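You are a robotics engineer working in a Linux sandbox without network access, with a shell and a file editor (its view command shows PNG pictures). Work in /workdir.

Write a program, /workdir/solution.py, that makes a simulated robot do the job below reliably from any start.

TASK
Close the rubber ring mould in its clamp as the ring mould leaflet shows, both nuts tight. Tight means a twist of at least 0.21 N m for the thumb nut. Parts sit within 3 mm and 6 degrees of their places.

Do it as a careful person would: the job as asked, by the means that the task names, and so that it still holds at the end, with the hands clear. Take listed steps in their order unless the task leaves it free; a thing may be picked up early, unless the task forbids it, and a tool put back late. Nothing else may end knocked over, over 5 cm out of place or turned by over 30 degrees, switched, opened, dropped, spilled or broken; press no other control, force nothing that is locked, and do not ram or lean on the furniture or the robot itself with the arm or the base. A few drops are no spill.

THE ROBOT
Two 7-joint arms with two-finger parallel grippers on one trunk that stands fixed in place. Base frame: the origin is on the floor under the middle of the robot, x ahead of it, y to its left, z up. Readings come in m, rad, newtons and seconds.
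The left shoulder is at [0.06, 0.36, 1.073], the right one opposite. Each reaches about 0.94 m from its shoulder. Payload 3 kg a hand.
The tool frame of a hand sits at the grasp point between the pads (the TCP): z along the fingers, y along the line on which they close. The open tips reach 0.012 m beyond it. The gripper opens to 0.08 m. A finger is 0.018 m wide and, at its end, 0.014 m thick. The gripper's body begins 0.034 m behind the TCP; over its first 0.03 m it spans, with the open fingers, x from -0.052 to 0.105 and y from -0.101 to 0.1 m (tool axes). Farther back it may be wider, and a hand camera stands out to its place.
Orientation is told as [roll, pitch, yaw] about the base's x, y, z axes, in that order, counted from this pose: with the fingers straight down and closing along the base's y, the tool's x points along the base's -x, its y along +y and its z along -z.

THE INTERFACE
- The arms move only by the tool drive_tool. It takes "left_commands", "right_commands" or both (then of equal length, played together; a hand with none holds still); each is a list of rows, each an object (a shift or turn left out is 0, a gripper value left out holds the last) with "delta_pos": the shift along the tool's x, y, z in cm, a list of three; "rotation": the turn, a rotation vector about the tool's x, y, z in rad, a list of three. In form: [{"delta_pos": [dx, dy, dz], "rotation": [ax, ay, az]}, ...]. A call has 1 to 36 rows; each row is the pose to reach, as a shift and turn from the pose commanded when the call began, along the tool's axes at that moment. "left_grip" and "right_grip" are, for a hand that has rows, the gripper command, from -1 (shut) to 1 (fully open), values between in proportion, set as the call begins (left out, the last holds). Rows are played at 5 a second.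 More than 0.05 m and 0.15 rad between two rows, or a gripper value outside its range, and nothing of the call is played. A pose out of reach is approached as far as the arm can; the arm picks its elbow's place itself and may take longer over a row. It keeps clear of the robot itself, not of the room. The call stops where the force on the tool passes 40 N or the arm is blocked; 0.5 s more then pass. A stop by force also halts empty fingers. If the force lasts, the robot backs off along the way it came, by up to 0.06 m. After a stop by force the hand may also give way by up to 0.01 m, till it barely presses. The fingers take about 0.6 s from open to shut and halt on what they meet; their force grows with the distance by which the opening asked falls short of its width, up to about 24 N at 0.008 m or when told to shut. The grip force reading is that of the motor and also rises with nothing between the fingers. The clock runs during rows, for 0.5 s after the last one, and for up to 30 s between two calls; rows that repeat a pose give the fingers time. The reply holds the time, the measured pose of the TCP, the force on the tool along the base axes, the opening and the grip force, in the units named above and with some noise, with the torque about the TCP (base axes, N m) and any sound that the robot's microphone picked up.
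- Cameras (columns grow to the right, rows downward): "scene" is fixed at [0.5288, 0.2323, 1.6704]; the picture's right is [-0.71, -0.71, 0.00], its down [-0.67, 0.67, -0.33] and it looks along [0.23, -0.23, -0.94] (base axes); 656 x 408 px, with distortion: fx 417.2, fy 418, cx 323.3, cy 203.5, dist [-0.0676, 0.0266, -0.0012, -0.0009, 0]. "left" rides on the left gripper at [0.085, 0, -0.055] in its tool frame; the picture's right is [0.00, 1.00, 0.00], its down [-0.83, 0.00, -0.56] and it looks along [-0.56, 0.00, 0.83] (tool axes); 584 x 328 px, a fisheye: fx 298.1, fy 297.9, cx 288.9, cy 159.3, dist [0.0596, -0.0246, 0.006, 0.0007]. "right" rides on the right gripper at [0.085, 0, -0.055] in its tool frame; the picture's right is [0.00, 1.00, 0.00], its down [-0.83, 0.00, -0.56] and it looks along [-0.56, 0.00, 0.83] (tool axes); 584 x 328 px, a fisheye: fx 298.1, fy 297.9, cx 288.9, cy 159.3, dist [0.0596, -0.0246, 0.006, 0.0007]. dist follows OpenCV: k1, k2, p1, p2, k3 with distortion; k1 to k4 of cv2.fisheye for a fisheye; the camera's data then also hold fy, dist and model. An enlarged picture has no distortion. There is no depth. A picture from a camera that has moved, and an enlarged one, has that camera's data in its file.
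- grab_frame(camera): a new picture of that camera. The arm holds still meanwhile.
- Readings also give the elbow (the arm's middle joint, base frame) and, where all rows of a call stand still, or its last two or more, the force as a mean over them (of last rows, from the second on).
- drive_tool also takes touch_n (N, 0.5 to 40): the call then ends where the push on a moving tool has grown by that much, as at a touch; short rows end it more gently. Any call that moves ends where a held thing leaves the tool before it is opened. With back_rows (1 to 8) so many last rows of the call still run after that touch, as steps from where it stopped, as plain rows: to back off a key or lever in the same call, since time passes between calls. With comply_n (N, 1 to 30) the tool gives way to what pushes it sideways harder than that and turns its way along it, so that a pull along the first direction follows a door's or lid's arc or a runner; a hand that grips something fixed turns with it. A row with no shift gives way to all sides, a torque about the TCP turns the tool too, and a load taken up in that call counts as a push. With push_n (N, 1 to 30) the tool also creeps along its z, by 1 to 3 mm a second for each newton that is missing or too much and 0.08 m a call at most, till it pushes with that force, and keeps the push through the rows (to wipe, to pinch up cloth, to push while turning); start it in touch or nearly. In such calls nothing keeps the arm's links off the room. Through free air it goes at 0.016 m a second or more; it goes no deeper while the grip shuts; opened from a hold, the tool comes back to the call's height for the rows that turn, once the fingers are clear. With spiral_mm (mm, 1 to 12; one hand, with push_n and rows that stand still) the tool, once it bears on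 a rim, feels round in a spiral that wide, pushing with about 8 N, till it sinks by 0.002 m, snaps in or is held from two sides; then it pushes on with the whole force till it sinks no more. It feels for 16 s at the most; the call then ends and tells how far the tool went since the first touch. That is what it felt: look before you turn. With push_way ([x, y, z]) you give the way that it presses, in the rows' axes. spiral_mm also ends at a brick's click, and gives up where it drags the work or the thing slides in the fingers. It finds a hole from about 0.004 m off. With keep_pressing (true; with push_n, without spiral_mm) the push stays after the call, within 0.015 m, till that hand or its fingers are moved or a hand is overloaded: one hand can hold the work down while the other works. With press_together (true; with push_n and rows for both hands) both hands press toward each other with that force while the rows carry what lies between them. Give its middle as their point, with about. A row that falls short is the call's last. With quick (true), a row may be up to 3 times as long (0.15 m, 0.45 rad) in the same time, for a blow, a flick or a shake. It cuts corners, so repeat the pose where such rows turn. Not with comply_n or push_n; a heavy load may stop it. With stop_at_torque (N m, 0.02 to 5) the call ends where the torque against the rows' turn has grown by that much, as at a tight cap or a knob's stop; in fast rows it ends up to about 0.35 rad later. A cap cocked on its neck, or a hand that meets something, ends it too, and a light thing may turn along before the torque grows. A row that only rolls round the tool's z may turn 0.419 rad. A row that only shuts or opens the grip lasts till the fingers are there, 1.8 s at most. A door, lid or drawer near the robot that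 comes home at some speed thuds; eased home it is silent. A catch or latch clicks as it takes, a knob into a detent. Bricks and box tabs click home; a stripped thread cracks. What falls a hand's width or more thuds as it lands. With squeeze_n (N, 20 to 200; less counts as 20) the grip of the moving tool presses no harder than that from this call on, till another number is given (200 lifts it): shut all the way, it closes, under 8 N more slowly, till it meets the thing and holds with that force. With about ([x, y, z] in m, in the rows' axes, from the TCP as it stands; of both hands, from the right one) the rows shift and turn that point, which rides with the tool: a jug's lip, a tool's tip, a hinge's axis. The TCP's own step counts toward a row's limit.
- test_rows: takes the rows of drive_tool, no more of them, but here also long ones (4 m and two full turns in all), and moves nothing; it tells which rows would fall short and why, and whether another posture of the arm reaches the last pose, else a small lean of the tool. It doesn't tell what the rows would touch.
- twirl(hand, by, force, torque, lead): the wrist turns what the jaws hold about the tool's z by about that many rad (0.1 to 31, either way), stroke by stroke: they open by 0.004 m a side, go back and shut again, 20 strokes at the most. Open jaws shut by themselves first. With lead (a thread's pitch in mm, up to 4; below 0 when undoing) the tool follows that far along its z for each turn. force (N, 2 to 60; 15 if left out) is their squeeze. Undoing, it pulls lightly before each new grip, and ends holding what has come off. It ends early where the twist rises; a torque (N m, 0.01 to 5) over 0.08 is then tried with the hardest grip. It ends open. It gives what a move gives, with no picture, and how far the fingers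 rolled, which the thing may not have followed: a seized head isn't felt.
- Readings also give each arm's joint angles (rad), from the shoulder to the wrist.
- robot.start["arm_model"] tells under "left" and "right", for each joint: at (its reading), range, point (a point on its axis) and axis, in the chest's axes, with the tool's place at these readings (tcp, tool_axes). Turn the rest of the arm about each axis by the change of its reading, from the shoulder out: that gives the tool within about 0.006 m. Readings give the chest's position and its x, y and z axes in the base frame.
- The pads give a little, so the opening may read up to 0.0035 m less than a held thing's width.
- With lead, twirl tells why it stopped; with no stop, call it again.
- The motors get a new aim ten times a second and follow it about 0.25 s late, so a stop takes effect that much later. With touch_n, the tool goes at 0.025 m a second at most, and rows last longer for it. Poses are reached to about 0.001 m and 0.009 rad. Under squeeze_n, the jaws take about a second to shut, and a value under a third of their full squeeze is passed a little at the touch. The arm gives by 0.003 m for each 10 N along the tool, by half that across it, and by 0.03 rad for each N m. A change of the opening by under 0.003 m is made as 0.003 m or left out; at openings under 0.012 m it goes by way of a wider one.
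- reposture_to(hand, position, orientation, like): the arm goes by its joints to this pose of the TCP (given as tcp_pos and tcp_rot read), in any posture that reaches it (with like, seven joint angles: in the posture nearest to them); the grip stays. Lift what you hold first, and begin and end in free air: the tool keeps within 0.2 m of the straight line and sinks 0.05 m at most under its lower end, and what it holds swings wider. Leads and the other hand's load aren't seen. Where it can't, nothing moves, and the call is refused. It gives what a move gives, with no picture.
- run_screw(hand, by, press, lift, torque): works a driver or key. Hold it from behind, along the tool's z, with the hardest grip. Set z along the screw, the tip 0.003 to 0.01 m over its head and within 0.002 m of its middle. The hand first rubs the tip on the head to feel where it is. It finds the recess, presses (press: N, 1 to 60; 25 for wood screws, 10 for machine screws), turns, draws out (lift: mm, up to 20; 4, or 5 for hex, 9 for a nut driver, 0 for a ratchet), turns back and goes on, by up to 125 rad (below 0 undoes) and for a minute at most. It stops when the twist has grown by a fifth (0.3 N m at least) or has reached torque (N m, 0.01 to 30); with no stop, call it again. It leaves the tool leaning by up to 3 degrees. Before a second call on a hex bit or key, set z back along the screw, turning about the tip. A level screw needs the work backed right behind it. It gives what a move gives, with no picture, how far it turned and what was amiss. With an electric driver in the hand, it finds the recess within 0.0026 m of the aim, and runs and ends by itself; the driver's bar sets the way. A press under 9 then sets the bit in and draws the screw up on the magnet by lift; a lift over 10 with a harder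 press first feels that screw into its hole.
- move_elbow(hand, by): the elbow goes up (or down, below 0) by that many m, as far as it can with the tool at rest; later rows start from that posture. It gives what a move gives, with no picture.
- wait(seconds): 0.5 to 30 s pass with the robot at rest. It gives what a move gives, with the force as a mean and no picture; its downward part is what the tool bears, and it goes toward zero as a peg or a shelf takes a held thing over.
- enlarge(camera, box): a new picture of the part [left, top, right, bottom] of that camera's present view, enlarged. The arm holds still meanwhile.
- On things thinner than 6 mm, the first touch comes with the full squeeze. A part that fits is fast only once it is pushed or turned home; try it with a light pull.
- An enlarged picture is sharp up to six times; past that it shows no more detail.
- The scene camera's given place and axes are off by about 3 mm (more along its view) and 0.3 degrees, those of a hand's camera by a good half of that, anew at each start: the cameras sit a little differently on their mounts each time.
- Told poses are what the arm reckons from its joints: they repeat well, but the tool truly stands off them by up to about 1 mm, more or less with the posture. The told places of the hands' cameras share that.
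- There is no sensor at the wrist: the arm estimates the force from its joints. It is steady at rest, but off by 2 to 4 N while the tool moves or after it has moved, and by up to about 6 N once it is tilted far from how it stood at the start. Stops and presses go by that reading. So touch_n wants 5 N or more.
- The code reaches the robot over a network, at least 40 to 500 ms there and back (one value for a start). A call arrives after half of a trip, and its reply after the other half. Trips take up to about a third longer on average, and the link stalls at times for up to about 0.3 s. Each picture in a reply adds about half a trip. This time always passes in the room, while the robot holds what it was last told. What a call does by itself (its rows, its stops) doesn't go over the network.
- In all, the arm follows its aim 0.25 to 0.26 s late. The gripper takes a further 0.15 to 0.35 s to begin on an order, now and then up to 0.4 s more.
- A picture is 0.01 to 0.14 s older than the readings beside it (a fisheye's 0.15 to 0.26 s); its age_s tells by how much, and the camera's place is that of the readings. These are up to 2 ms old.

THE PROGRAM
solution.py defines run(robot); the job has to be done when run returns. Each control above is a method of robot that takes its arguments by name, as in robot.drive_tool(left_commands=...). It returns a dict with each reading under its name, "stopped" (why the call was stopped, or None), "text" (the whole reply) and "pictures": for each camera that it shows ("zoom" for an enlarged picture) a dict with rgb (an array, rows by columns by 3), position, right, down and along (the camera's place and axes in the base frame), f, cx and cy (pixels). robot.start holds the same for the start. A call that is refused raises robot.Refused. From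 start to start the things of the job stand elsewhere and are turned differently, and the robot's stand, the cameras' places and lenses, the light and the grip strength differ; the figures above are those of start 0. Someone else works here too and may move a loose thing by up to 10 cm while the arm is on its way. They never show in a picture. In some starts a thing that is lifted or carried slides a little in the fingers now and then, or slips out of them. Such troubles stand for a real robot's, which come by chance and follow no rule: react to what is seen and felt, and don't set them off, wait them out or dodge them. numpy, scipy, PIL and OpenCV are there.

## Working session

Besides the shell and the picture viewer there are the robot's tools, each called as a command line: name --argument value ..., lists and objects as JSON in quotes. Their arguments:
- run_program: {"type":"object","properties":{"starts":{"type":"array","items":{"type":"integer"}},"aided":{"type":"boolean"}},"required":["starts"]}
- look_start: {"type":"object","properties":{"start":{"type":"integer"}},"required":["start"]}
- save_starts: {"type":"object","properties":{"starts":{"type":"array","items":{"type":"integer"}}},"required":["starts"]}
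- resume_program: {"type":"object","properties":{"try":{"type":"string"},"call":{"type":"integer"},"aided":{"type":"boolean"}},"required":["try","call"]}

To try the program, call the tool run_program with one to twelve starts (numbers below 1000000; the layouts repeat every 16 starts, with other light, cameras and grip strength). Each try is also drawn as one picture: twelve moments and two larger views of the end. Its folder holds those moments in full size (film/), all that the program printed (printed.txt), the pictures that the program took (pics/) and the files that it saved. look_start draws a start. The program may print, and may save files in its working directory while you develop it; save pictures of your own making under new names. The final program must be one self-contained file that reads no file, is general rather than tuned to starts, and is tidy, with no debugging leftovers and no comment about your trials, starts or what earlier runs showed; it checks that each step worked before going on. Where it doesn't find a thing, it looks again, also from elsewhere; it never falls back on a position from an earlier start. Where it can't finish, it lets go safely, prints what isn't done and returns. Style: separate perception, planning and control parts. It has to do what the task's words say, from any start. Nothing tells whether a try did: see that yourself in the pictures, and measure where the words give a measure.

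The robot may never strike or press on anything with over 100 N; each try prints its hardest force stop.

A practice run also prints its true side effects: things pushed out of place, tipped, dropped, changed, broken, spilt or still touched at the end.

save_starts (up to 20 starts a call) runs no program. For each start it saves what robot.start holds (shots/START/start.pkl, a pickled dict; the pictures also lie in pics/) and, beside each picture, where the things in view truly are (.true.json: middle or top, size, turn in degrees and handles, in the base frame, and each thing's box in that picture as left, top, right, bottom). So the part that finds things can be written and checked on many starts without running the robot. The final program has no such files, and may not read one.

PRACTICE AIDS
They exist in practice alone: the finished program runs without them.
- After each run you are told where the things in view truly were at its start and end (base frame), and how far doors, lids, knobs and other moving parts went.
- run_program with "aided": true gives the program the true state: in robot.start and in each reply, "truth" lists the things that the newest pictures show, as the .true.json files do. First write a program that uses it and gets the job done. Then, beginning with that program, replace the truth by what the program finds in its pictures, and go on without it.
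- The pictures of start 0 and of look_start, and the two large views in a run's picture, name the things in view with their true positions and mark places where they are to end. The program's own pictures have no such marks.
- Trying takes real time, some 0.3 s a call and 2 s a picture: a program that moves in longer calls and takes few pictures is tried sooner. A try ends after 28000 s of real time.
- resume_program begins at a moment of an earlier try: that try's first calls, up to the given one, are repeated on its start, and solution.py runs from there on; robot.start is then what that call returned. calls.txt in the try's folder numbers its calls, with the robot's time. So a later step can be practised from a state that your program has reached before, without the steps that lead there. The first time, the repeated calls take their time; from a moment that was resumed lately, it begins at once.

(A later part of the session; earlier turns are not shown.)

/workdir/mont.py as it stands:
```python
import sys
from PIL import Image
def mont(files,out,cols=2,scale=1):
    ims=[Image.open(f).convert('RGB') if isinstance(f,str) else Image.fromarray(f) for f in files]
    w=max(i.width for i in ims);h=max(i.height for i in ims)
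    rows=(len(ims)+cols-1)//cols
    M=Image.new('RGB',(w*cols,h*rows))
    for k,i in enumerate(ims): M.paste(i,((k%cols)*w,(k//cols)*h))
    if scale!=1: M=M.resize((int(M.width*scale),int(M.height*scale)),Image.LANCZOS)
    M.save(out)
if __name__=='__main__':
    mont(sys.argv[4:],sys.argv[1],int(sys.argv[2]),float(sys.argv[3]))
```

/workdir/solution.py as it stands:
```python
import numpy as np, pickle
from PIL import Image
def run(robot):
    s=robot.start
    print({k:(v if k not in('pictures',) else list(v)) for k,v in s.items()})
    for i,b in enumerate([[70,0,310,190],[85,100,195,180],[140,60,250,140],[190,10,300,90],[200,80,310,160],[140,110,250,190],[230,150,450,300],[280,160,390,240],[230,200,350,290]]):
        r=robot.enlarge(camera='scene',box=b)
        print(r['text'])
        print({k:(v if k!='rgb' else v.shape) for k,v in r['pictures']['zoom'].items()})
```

View /workdir/v/s0.png

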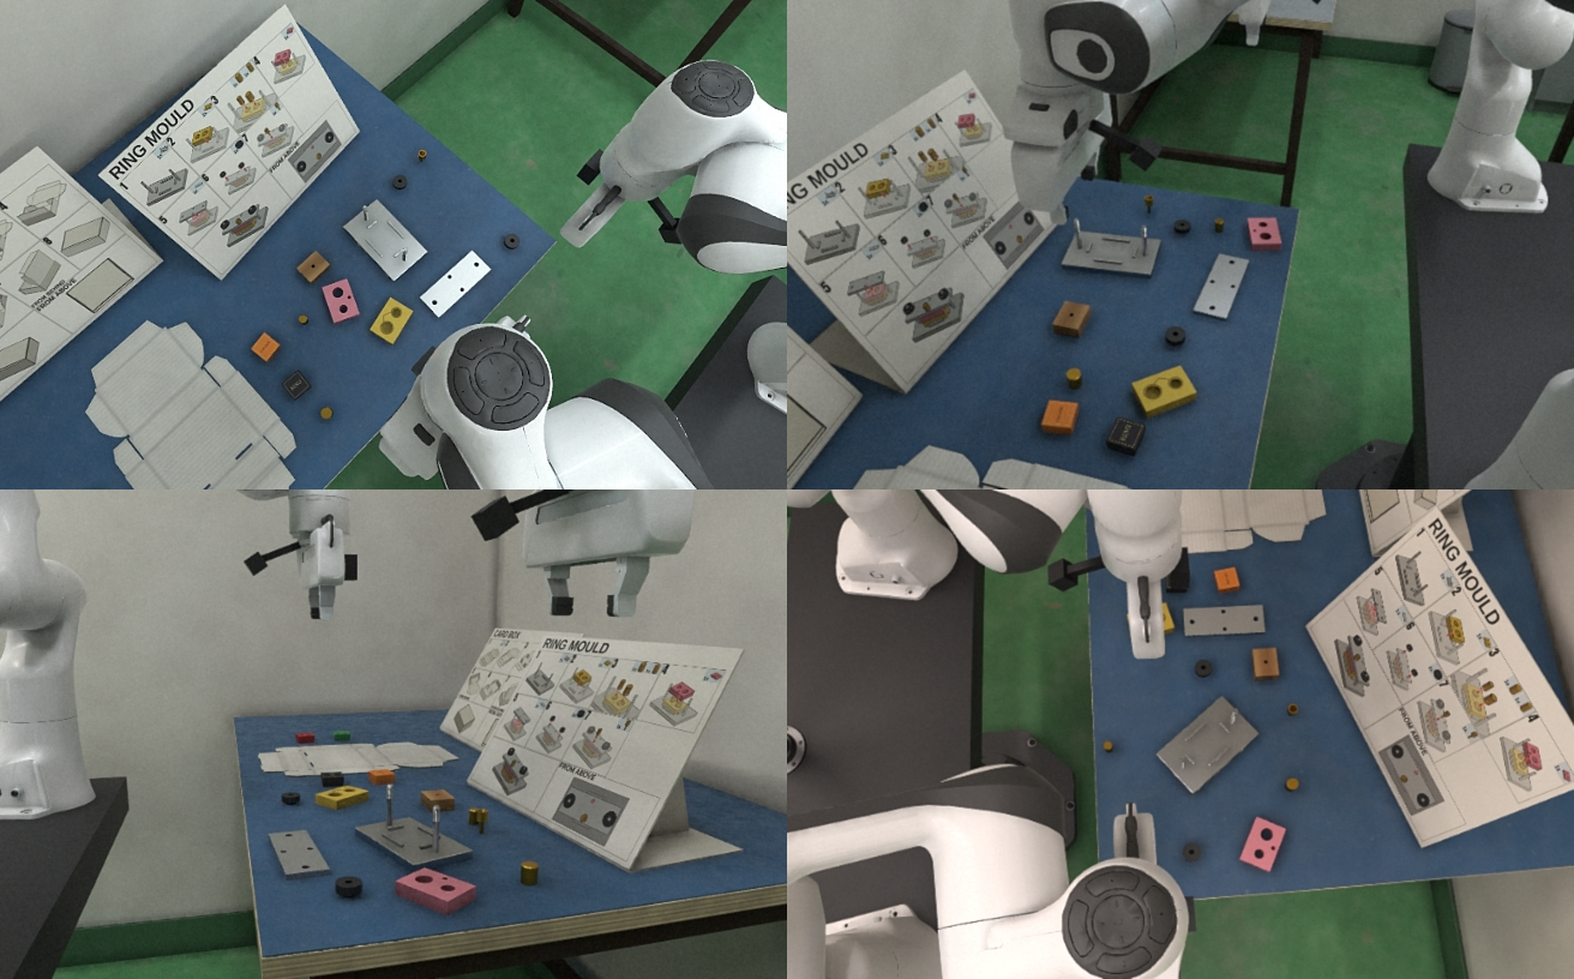

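View /workdir/v/s1.png

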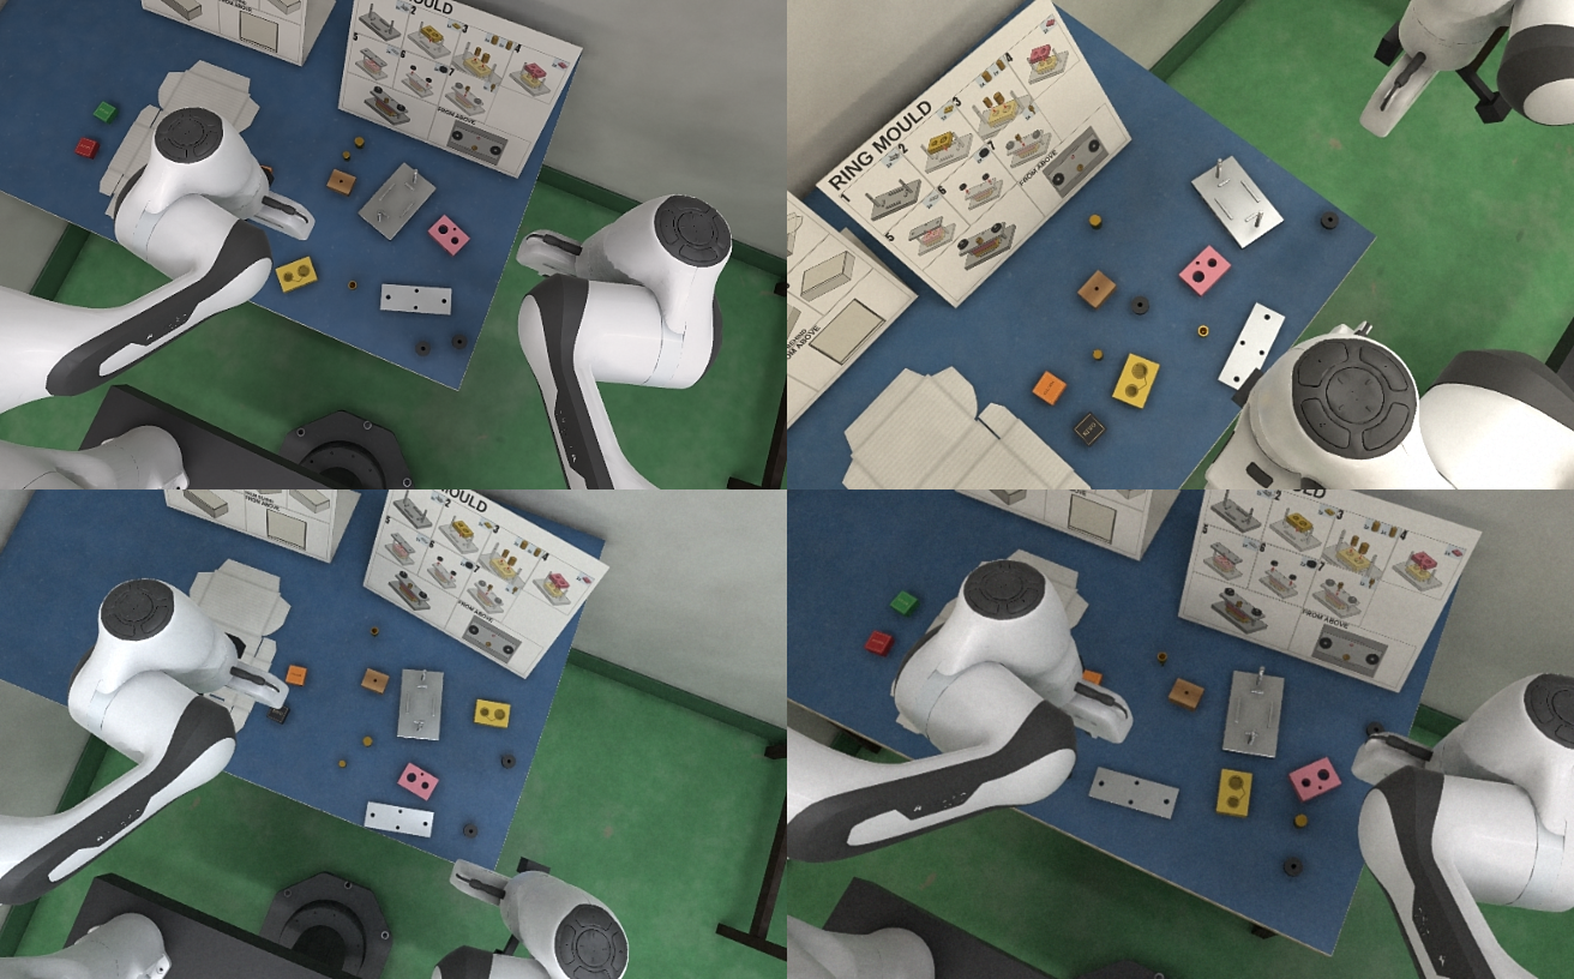

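View /workdir/v/s2.png

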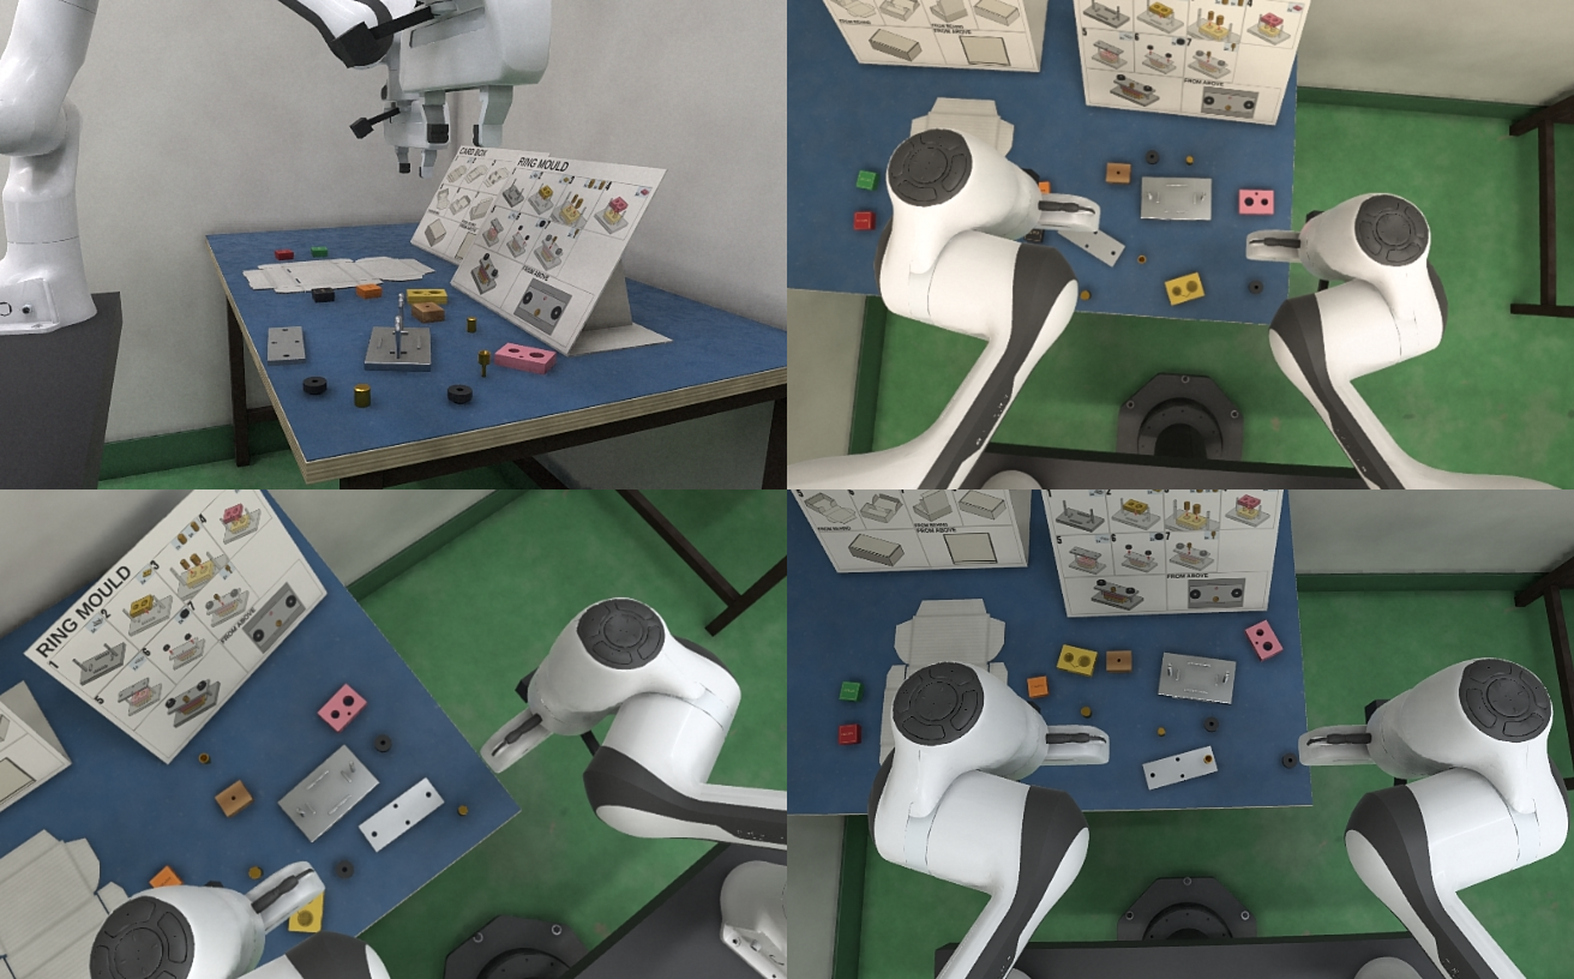

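View /workdir/v/s3.png

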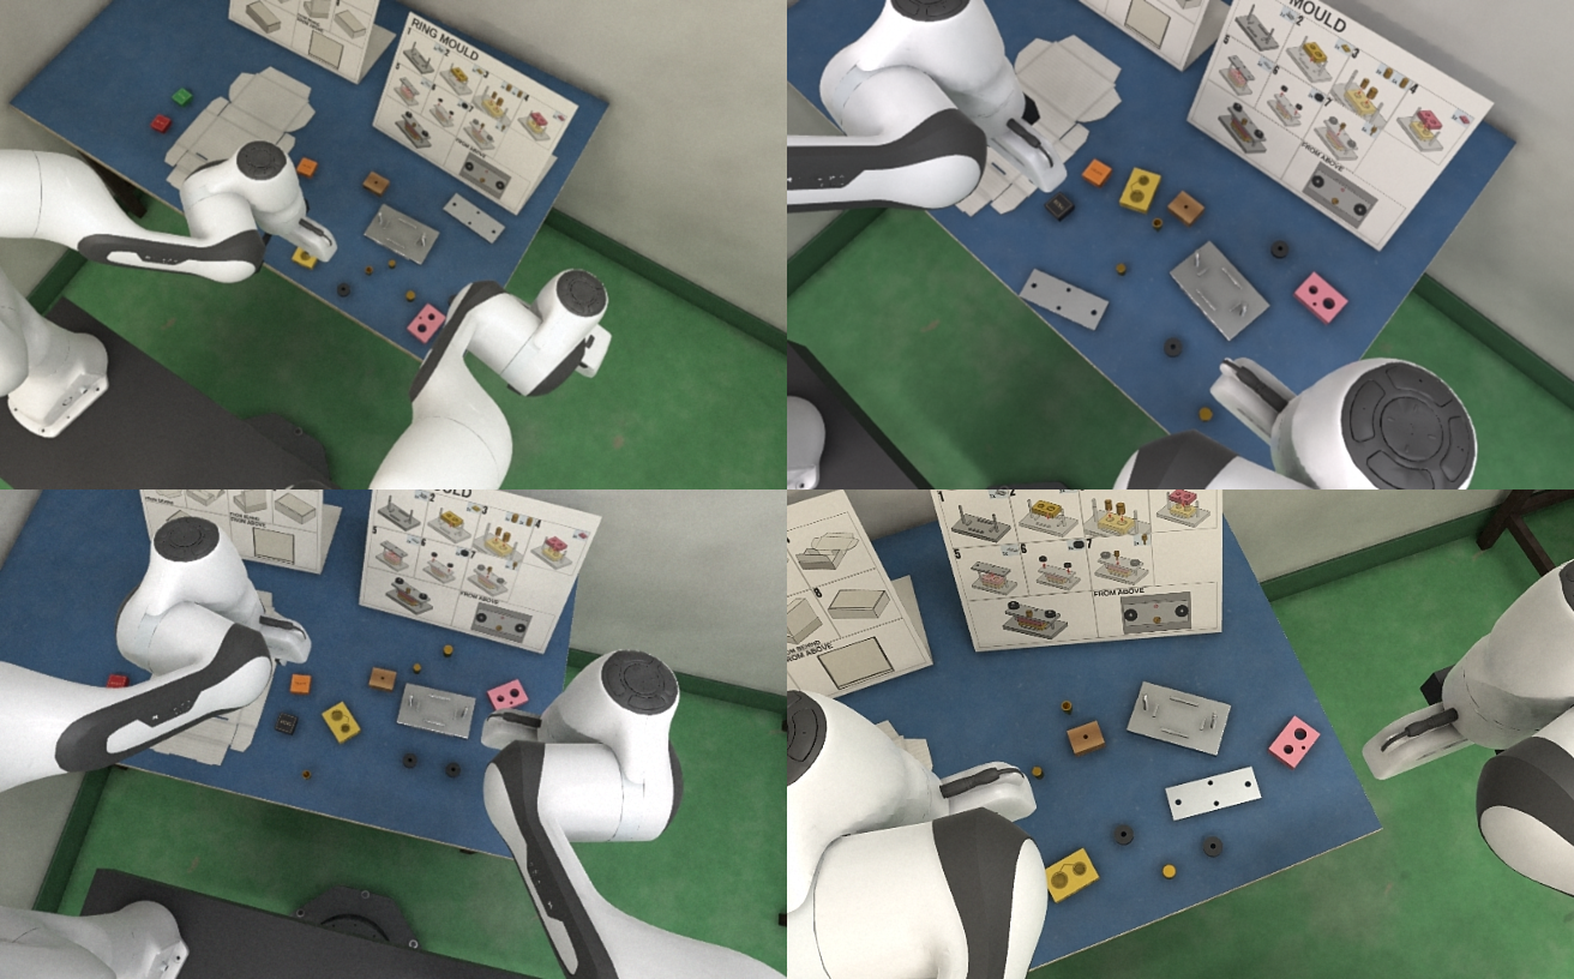

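```bash
cd /workdir; cat > explib.py <<'E'
import numpy as np, pickle, json
from scipy.spatial.transform import Rotation as Rot
R0=np.diag([-1.,1.,-1.])
def rpy2R(r): return Rot.from_euler('xyz',r).as_matrix()@R0
def Rz(a): return Rot.from_rotvec([0,0,a]).as_matrix()
def Ry(a): return Rot.from_rotvec([0,a,0]).as_matrix()
CAMP=np.array([0.085,0,-0.055]); CAMA=np.arctan2(0.5623,0.8269)
class X:
    def __init__(s,robot):
        s.r=robot; s.last=robot.start; s.log=[]
    def pose(s,h): return np.array(s.last[h+'_tcp_pos']),rpy2R(s.last[h+'_tcp_rot'])
    def rows(s,h,p,R,step=0.04,rstep=0.13):
        p0,Rs=s.pose(h)
        d=Rs.T@(np.array(p)-p0); w=Rot.from_matrix(Rs.T@R).as_rotvec()
        n=int(max(1,np.ceil(np.linalg.norm(d)/step),np.ceil(np.linalg.norm(w)/rstep)))
        return [dict(delta_pos=list(d*100*(i+1)/n),rotation=list(w*(i+1)/n)) for i in range(n)]
    def go(s,h,p,R,grip=None,step=0.04,**k):
        rows=s.rows(h,p,R,step)
        if grip is not None: k[h+'_grip']=grip
        s.last=s.r.drive_tool(**{h+'_commands':rows[:36]},**k)
        p1,R1=s.pose(h)
        print(h,'go err mm',np.round((p1-p)*1e3,1),'rot',np.round(Rot.from_matrix(R1@R.T).as_rotvec(),3),s.last['stopped'],'t',s.last['time'],list(s.last.get('pictures',{})))
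        return s.last
    def view(s,h,target,dist,yaw,lean):
        "camera looks at target from dist; lean 0 = straight down"
        R=Rz(yaw)@Ry(CAMA-lean)@R0
        al=R@np.array([-np.sin(CAMA),0,np.cos(CAMA)])
        c=np.array(target)-al*dist
        return s.go(h,c-R@CAMP,R)
    def keep(s,tag,r):
        for k,p in r['pictures'].items(): s.log.append((tag,k,p,{a:b for a,b in s.last.items() if a not in('pictures','text')}))
    def grab(s,c,tag=''):
        r=s.r.grab_frame(camera=c); s.keep(tag,r); return r
    def zoom(s,c,box,tag=''):
        r=s.r.enlarge(camera=c,box=box); s.keep(tag,r); return r
    def zc(s,c,z,tag='',u=289,v=160):
        return s.zoom(c,[int(u-292/z),int(v-164/z),int(u+292/z),int(v+164/z)],tag)
    def save(s): pickle.dump(s.log,open('log.pkl','wb'))
E
cat explib.py > solution.py; cat >> solution.py <<'E'
def run(robot):
    x=X(robot)
    c=np.array([0.764,0.002,0.755])
    r=x.go('right',[0.45,-0.45,1.05],R0)
    print(r['text'])
    r=x.view('left',[0.68,0.05,0.74],0.42,0,0)
    r=x.grab('left','top'); print(r['text'], list(r))
    x.zc('left',1.0,'top');x.zc('left',2,'top')
    x.view('left',c,0.25,0,0); x.zc('left',2.2,'clamp')
    x.view('left',c,0.25,-np.pi/2,0.9); x.zc('left',3,'clampL')
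    x.view('left',c,0.25,0,0.9); x.zc('left',3,'clampF')
    x.view('left',[0.642,0.108,0.756],0.2,0,0); x.zc('left',4,'yellow')
    x.view('left',[0.642,0.108,0.756],0.2,0,0.6); x.zc('left',4,'yellow')
    x.view('left',[0.736,0.148,0.756],0.2,0,0.6); x.zc('left',4,'pink')
    x.go('left',[0.45,0.35,1.05],R0)
    x.view('right',c,0.25,np.pi/2,0.9); x.zc('right',3,'clampR')
    x.view('right',[0.835,-0.176,0.757],0.2,0,0.9); x.zc('right',6,'bush')
    x.view('right',[0.584,-0.17,0.747],0.2,0,0.7); x.zc('right',6,'nut')
    x.view('right',[1.04,0.0,0.87],0.4,0,1.05); x.zc('right',1.7,'leaf')
    x.save()
E
```

```text
(no output)
```

run_program --starts '[0]'

```text
start 0: the program crashed; ended at 5 s after 4 calls; force stops 0; side effects: none; picture: runs/003_start0/film.png
truly, at the start (base frame, m): mould clamp middle [0.764, 0.002, 0.776], turned -3.0 degrees; yellow mould half middle [0.642, 0.108, 0.748], turned 103.0 degrees; pink mould half middle [0.736, 0.148, 0.748], turned -25.0 degrees; pressure plate middle [0.606, -0.031, 0.744], turned -93.0 degrees; slim brass core middle [0.758, 0.222, 0.751], turned -47.0 degrees; stout brass core middle [0.607, 0.304, 0.751], turned -114.0 degrees; brass sprue bush middle [0.835, -0.176, 0.757], turned 112.0 degrees; thumb nut middle [0.83, -0.106, 0.747], turned -139.0 degrees; thumb nut middle [0.584, -0.17, 0.747], turned -52.0 degrees; black case middle [0.68, 0.31, 0.749], turned -94.0 degrees; white card box right front ear middle [0.633, 0.392, 0.741], turned to -0.0 degrees (shut 90.0, open 0.0); orange case middle [0.77, 0.305, 0.749], turned -82.0 degrees; bush block middle [0.82, 0.14, 0.75], turned -90.0 degrees; white card box right side middle [0.718, 0.392, 0.741], turned to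 0.0 degrees (shut 90.0, open 0.0)
truly, at the end (base frame, m): mould clamp middle [0.764, 0.002, 0.776], turned -3.0 degrees; yellow mould half middle [0.642, 0.108, 0.748], turned 103.0 degrees; pink mould half middle [0.736, 0.148, 0.748], turned -25.0 degrees; pressure plate middle [0.606, -0.031, 0.744], turned -93.0 degrees; slim brass core middle [0.758, 0.222, 0.751], turned -47.0 degrees; stout brass core middle [0.607, 0.304, 0.751], turned -114.0 degrees; thumb nut middle [0.83, -0.106, 0.747], turned -139.0 degrees; thumb nut middle [0.584, -0.17, 0.747], turned -52.0 degrees; bush block middle [0.82, 0.14, 0.75], turned -90.0 degrees; black case middle [0.68, 0.31, 0.749], turned -94.0 degrees; orange case middle [0.77, 0.305, 0.749], turned -82.0 degrees; ring mould leaflet middle [1.049, 0.085, 0.873], turned -84.0 degrees
truly, parts that move: white card box right front ear turns from 90 (shut) to 0 (open) degrees: -0 at the start, -0 to -0 on the way, -0 at the end; white card box right side turns from 90 (shut) to 0 (open) degrees: 0 at the start, 0 to 0 on the way, 0 at the end
right go err mm [-0.5  0.1  0.4] rot [ 0.002 -0.002  0.002] None t 2.0 []
time: 2.0
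left_tcp_pos: [0.492, 0.1624, 1.049]
left_tcp_rot: [0.0, 0.0, 0.0]
left_contact_force: [0.9, 0.7, -0.9]
left_moment: [-0.09, 0.13, -0.02]
left_gripper_width: 0.0799
left_grip_force: 0.0
left_joint angles: [0.316, -0.192, 0.11, 2.344, 0.024, 0.988, 0.41]
left_elbow: [0.077, 0.3451, 1.399]
right_tcp_pos: [0.4495, -0.4499, 1.0504]
right_tcp_rot: [0.002, -0.002, 0.002]
right_contact_force: [2.0, 0.3, -1.0]
right_moment: [-0.05, 0.18, 0.02]
right_gripper_width: 0.0799
right_grip_force: 0.1
right_joint angles: [0.003, -0.44, -0.222, 2.567, -0.108, 1.005, -0.141]
right_elbow: [-0.0019, -0.3781, 1.3931]
right joints allow a turn about the tool's z of: [3.142, -4.189]
chest position: [0.0001, 0.0002, 1.0729]
chest axes: [[1.0, -0.0001, 0.0], [0.0001, 1.0, -0.0001], [0.0, 0.0001, 1.0]]
left go err mm [-43.6  21.7  -3.7] rot [-0.    -0.117 -0.004] None t 4.6 []
taken ['stopped', 'text', 'taken', 'pictures']
Traceback (most recent call last):
  File "solution.py", line 46, in run
    x.zc('left',1.0,'top');x.zc('left',2,'top')
    ~~~~^^^^^^^^^^^^^^^^^^
  File "solution.py", line 37, in zc
    return s.zoom(c,[int(u-292/z),int(v-164/z),int(u+292/z),int(v+164/z)],tag)
           ~~~~~~^^^^^^^^^^^^^^^^^^^^^^^^^^^^^^^^^^^^^^^^^^^^^^^^^^^^^^^^^^^^^
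  File "solution.py", line 35, in zoom
    r=s.r.enlarge(camera=c,box=box); s.keep(tag,r); return r
Refused: -3 is not a number from 0 to 584
```

run_program --starts '[2]'

```text
start 2: the program ran to its end; ended at 48 s after 31 calls; force stops 0; side effects: none; picture: runs/004_start2/film.png
truly, at the start (base frame, m): mould clamp middle [0.579, 0.035, 0.776], turned 106.0 degrees; yellow mould half middle [0.528, 0.251, 0.748], turned -147.0 degrees; pink mould half middle [0.561, -0.114, 0.748], turned 122.0 degrees; pressure plate middle [0.429, 0.04, 0.744], turned -86.0 degrees; slim brass core middle [0.694, 0.099, 0.751], turned -44.0 degrees; stout brass core middle [0.678, -0.107, 0.751], turned -40.0 degrees; brass sprue bush middle [0.689, 0.057, 0.757], turned -16.0 degrees; thumb nut middle [0.472, -0.084, 0.747], turned 164.0 degrees; thumb nut middle [0.445, 0.262, 0.747], turned -129.0 degrees; black case middle [0.53, 0.36, 0.749], turned -94.0 degrees; bush block middle [0.67, 0.19, 0.75], turned -90.0 degrees; orange case middle [0.62, 0.355, 0.749], turned -82.0 degrees; white card box right front ear middle [0.483, 0.442, 0.741], turned to -0.0 degrees (shut 90.0, open 0.0); white card box right side middle [0.568, 0.442, 0.741], turned to 0.0 degrees (shut 90.0, open 0.0); white card box right back ear middle [0.651, 0.442, 0.741], turned to 0.0 degrees (shut 90.0, open 0.0); ring mould leaflet middle [0.881, 0.103, 0.873], turned -84.0 degrees
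truly, at the end (base frame, m): mould clamp middle [0.579, 0.035, 0.776], turned 106.0 degrees; yellow mould half middle [0.528, 0.251, 0.748], turned -147.0 degrees; pink mould half middle [0.561, -0.114, 0.748], turned 122.0 degrees; pressure plate middle [0.429, 0.04, 0.744], turned -86.0 degrees; slim brass core middle [0.694, 0.099, 0.751], turned -44.0 degrees; stout brass core middle [0.678, -0.107, 0.751], turned -40.0 degrees; brass sprue bush middle [0.689, 0.057, 0.757], turned -16.0 degrees; thumb nut middle [0.472, -0.084, 0.747], turned 164.0 degrees; thumb nut middle [0.445, 0.262, 0.747], turned -129.0 degrees; black case middle [0.53, 0.36, 0.749], turned -94.0 degrees; white card box right front ear middle [0.483, 0.442, 0.741], turned to -0.0 degrees (shut 90.0, open 0.0); bush block middle [0.67, 0.19, 0.75], turned -90.0 degrees; white card box right side middle [0.568, 0.442, 0.741], turned to 0.0 degrees (shut 90.0, open 0.0); orange case middle [0.62, 0.355, 0.749], turned -82.0 degrees; ring mould leaflet middle [0.881, 0.103, 0.873], turned -84.0 degrees; white card box wall top middle [0.46, 0.55, 0.741], turned to -0.0 degrees (shut 90.0, open 0.0)
truly, parts that move: white card box right front ear turns from 90 (shut) to 0 (open) degrees: -0 at the start, -0 to -0 on the way, -0 at the end; white card box right side turns from 90 (shut) to 0 (open) degrees: 0 at the start, 0 to 0 on the way, 0 at the end; white card box right back ear turns from 90 (shut) to 0 (open) degrees: 0 at the start, 0 to 0 on the way, 0 at the end; white card box right lid wing turns from 90 (shut) to 0 (open) degrees: 0 at the start, 0 to 0 on the way, 0 at the end; white card box front wall turns from 90 (shut) to 0 (open) degrees: -0 at the start, -0 to -0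 on the way, -0 at the end; white card box inner wall turns from 90 (shut) to 0 (open) degrees: 0 at the start, 0 to 0 on the way, 0 at the end; white card box wall top turns from 90 (shut) to 0 (open) degrees: -0 at the start, -0 to -0 on the way, -0 at the end
right go err mm [-0.4  0.4 -0.3] rot [ 0.002 -0.003  0.003] None t 2.3 []
left go err mm [-0.4  0.1 -0.1] rot [-0.002 -0.001  0.003] None t 4.1 []
left go err mm [ 0.4 -0.4 -0. ] rot [ 0.     0.003 -0.005] None t 6.6 []
left go err mm [0.  0.  0.3] rot [ 0.005 -0.007  0.001] None t 10.3 []
left go err mm [0.6 0.8 0.5] rot [-0.005  0.003  0.008] None t 14.0 []
left go err mm [-0.  -1.1  0.7] rot [ 0.004  0.    -0.006] None t 19.2 []
left go err mm [-0.5 -0.1 -1.2] rot [-0.007 -0.     0.003] None t 24.6 []
left go err mm [ 0.3 -0.1  0.3] rot [ 0.005 -0.002 -0.003] None t 26.7 []
left go err mm [ 0.  -0.2 -0.5] rot [-0.002  0.003  0.001] None t 29.0 []
left go err mm [-0.6  0.1 -0.3] rot [ 0.002 -0.    -0.002] None t 31.8 []
left go err mm [0.5 0.8 0.5] rot [-0.004  0.002  0.   ] None t 34.2 []
right go err mm [ 0.4 -0.3  1.3] rot [-0.     0.003  0.002] None t 37.9 []
right go err mm [-0.6 -0.4 -0.9] rot [-0.001 -0.002 -0.004] None t 42.4 []
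right go err mm [0.5 0.  0.1] rot [ 0.002 -0.001 -0.003] None t 46.3 []
```

```bash
cd /workdir; ls runs/004_start2 runs/004_start2/pics | grep -v json | tr '\n' ' '; f=(runs/004_start2/pics/*zoom.png); python3 mont.py v/a.png 2 1.35 ${f[@]:0:6}; python3 mont.py v/b.png 2 1.35 ${f[@]:6:6};python3 mont.py v/c.png 2 1.35 ${f[@]:12:4}
```

```text
runs/004_start2: calls.txt film film.png log.pkl pics printed.txt solution.py  runs/004_start2/pics: 000_left.png 000_right.png 000_scene.png 003_left.png 004_zoom.png 007_zoom.png 009_zoom.png 012_zoom.png 015_zoom.png 018_zoom.png 020_zoom.png 022_zoom.png 025_zoom.png 029_zoom.png 031_zoom.png 034_zoom.png 035_zoom.png 036_zoom.png 037_zoom.png 038_zoom.png 
```

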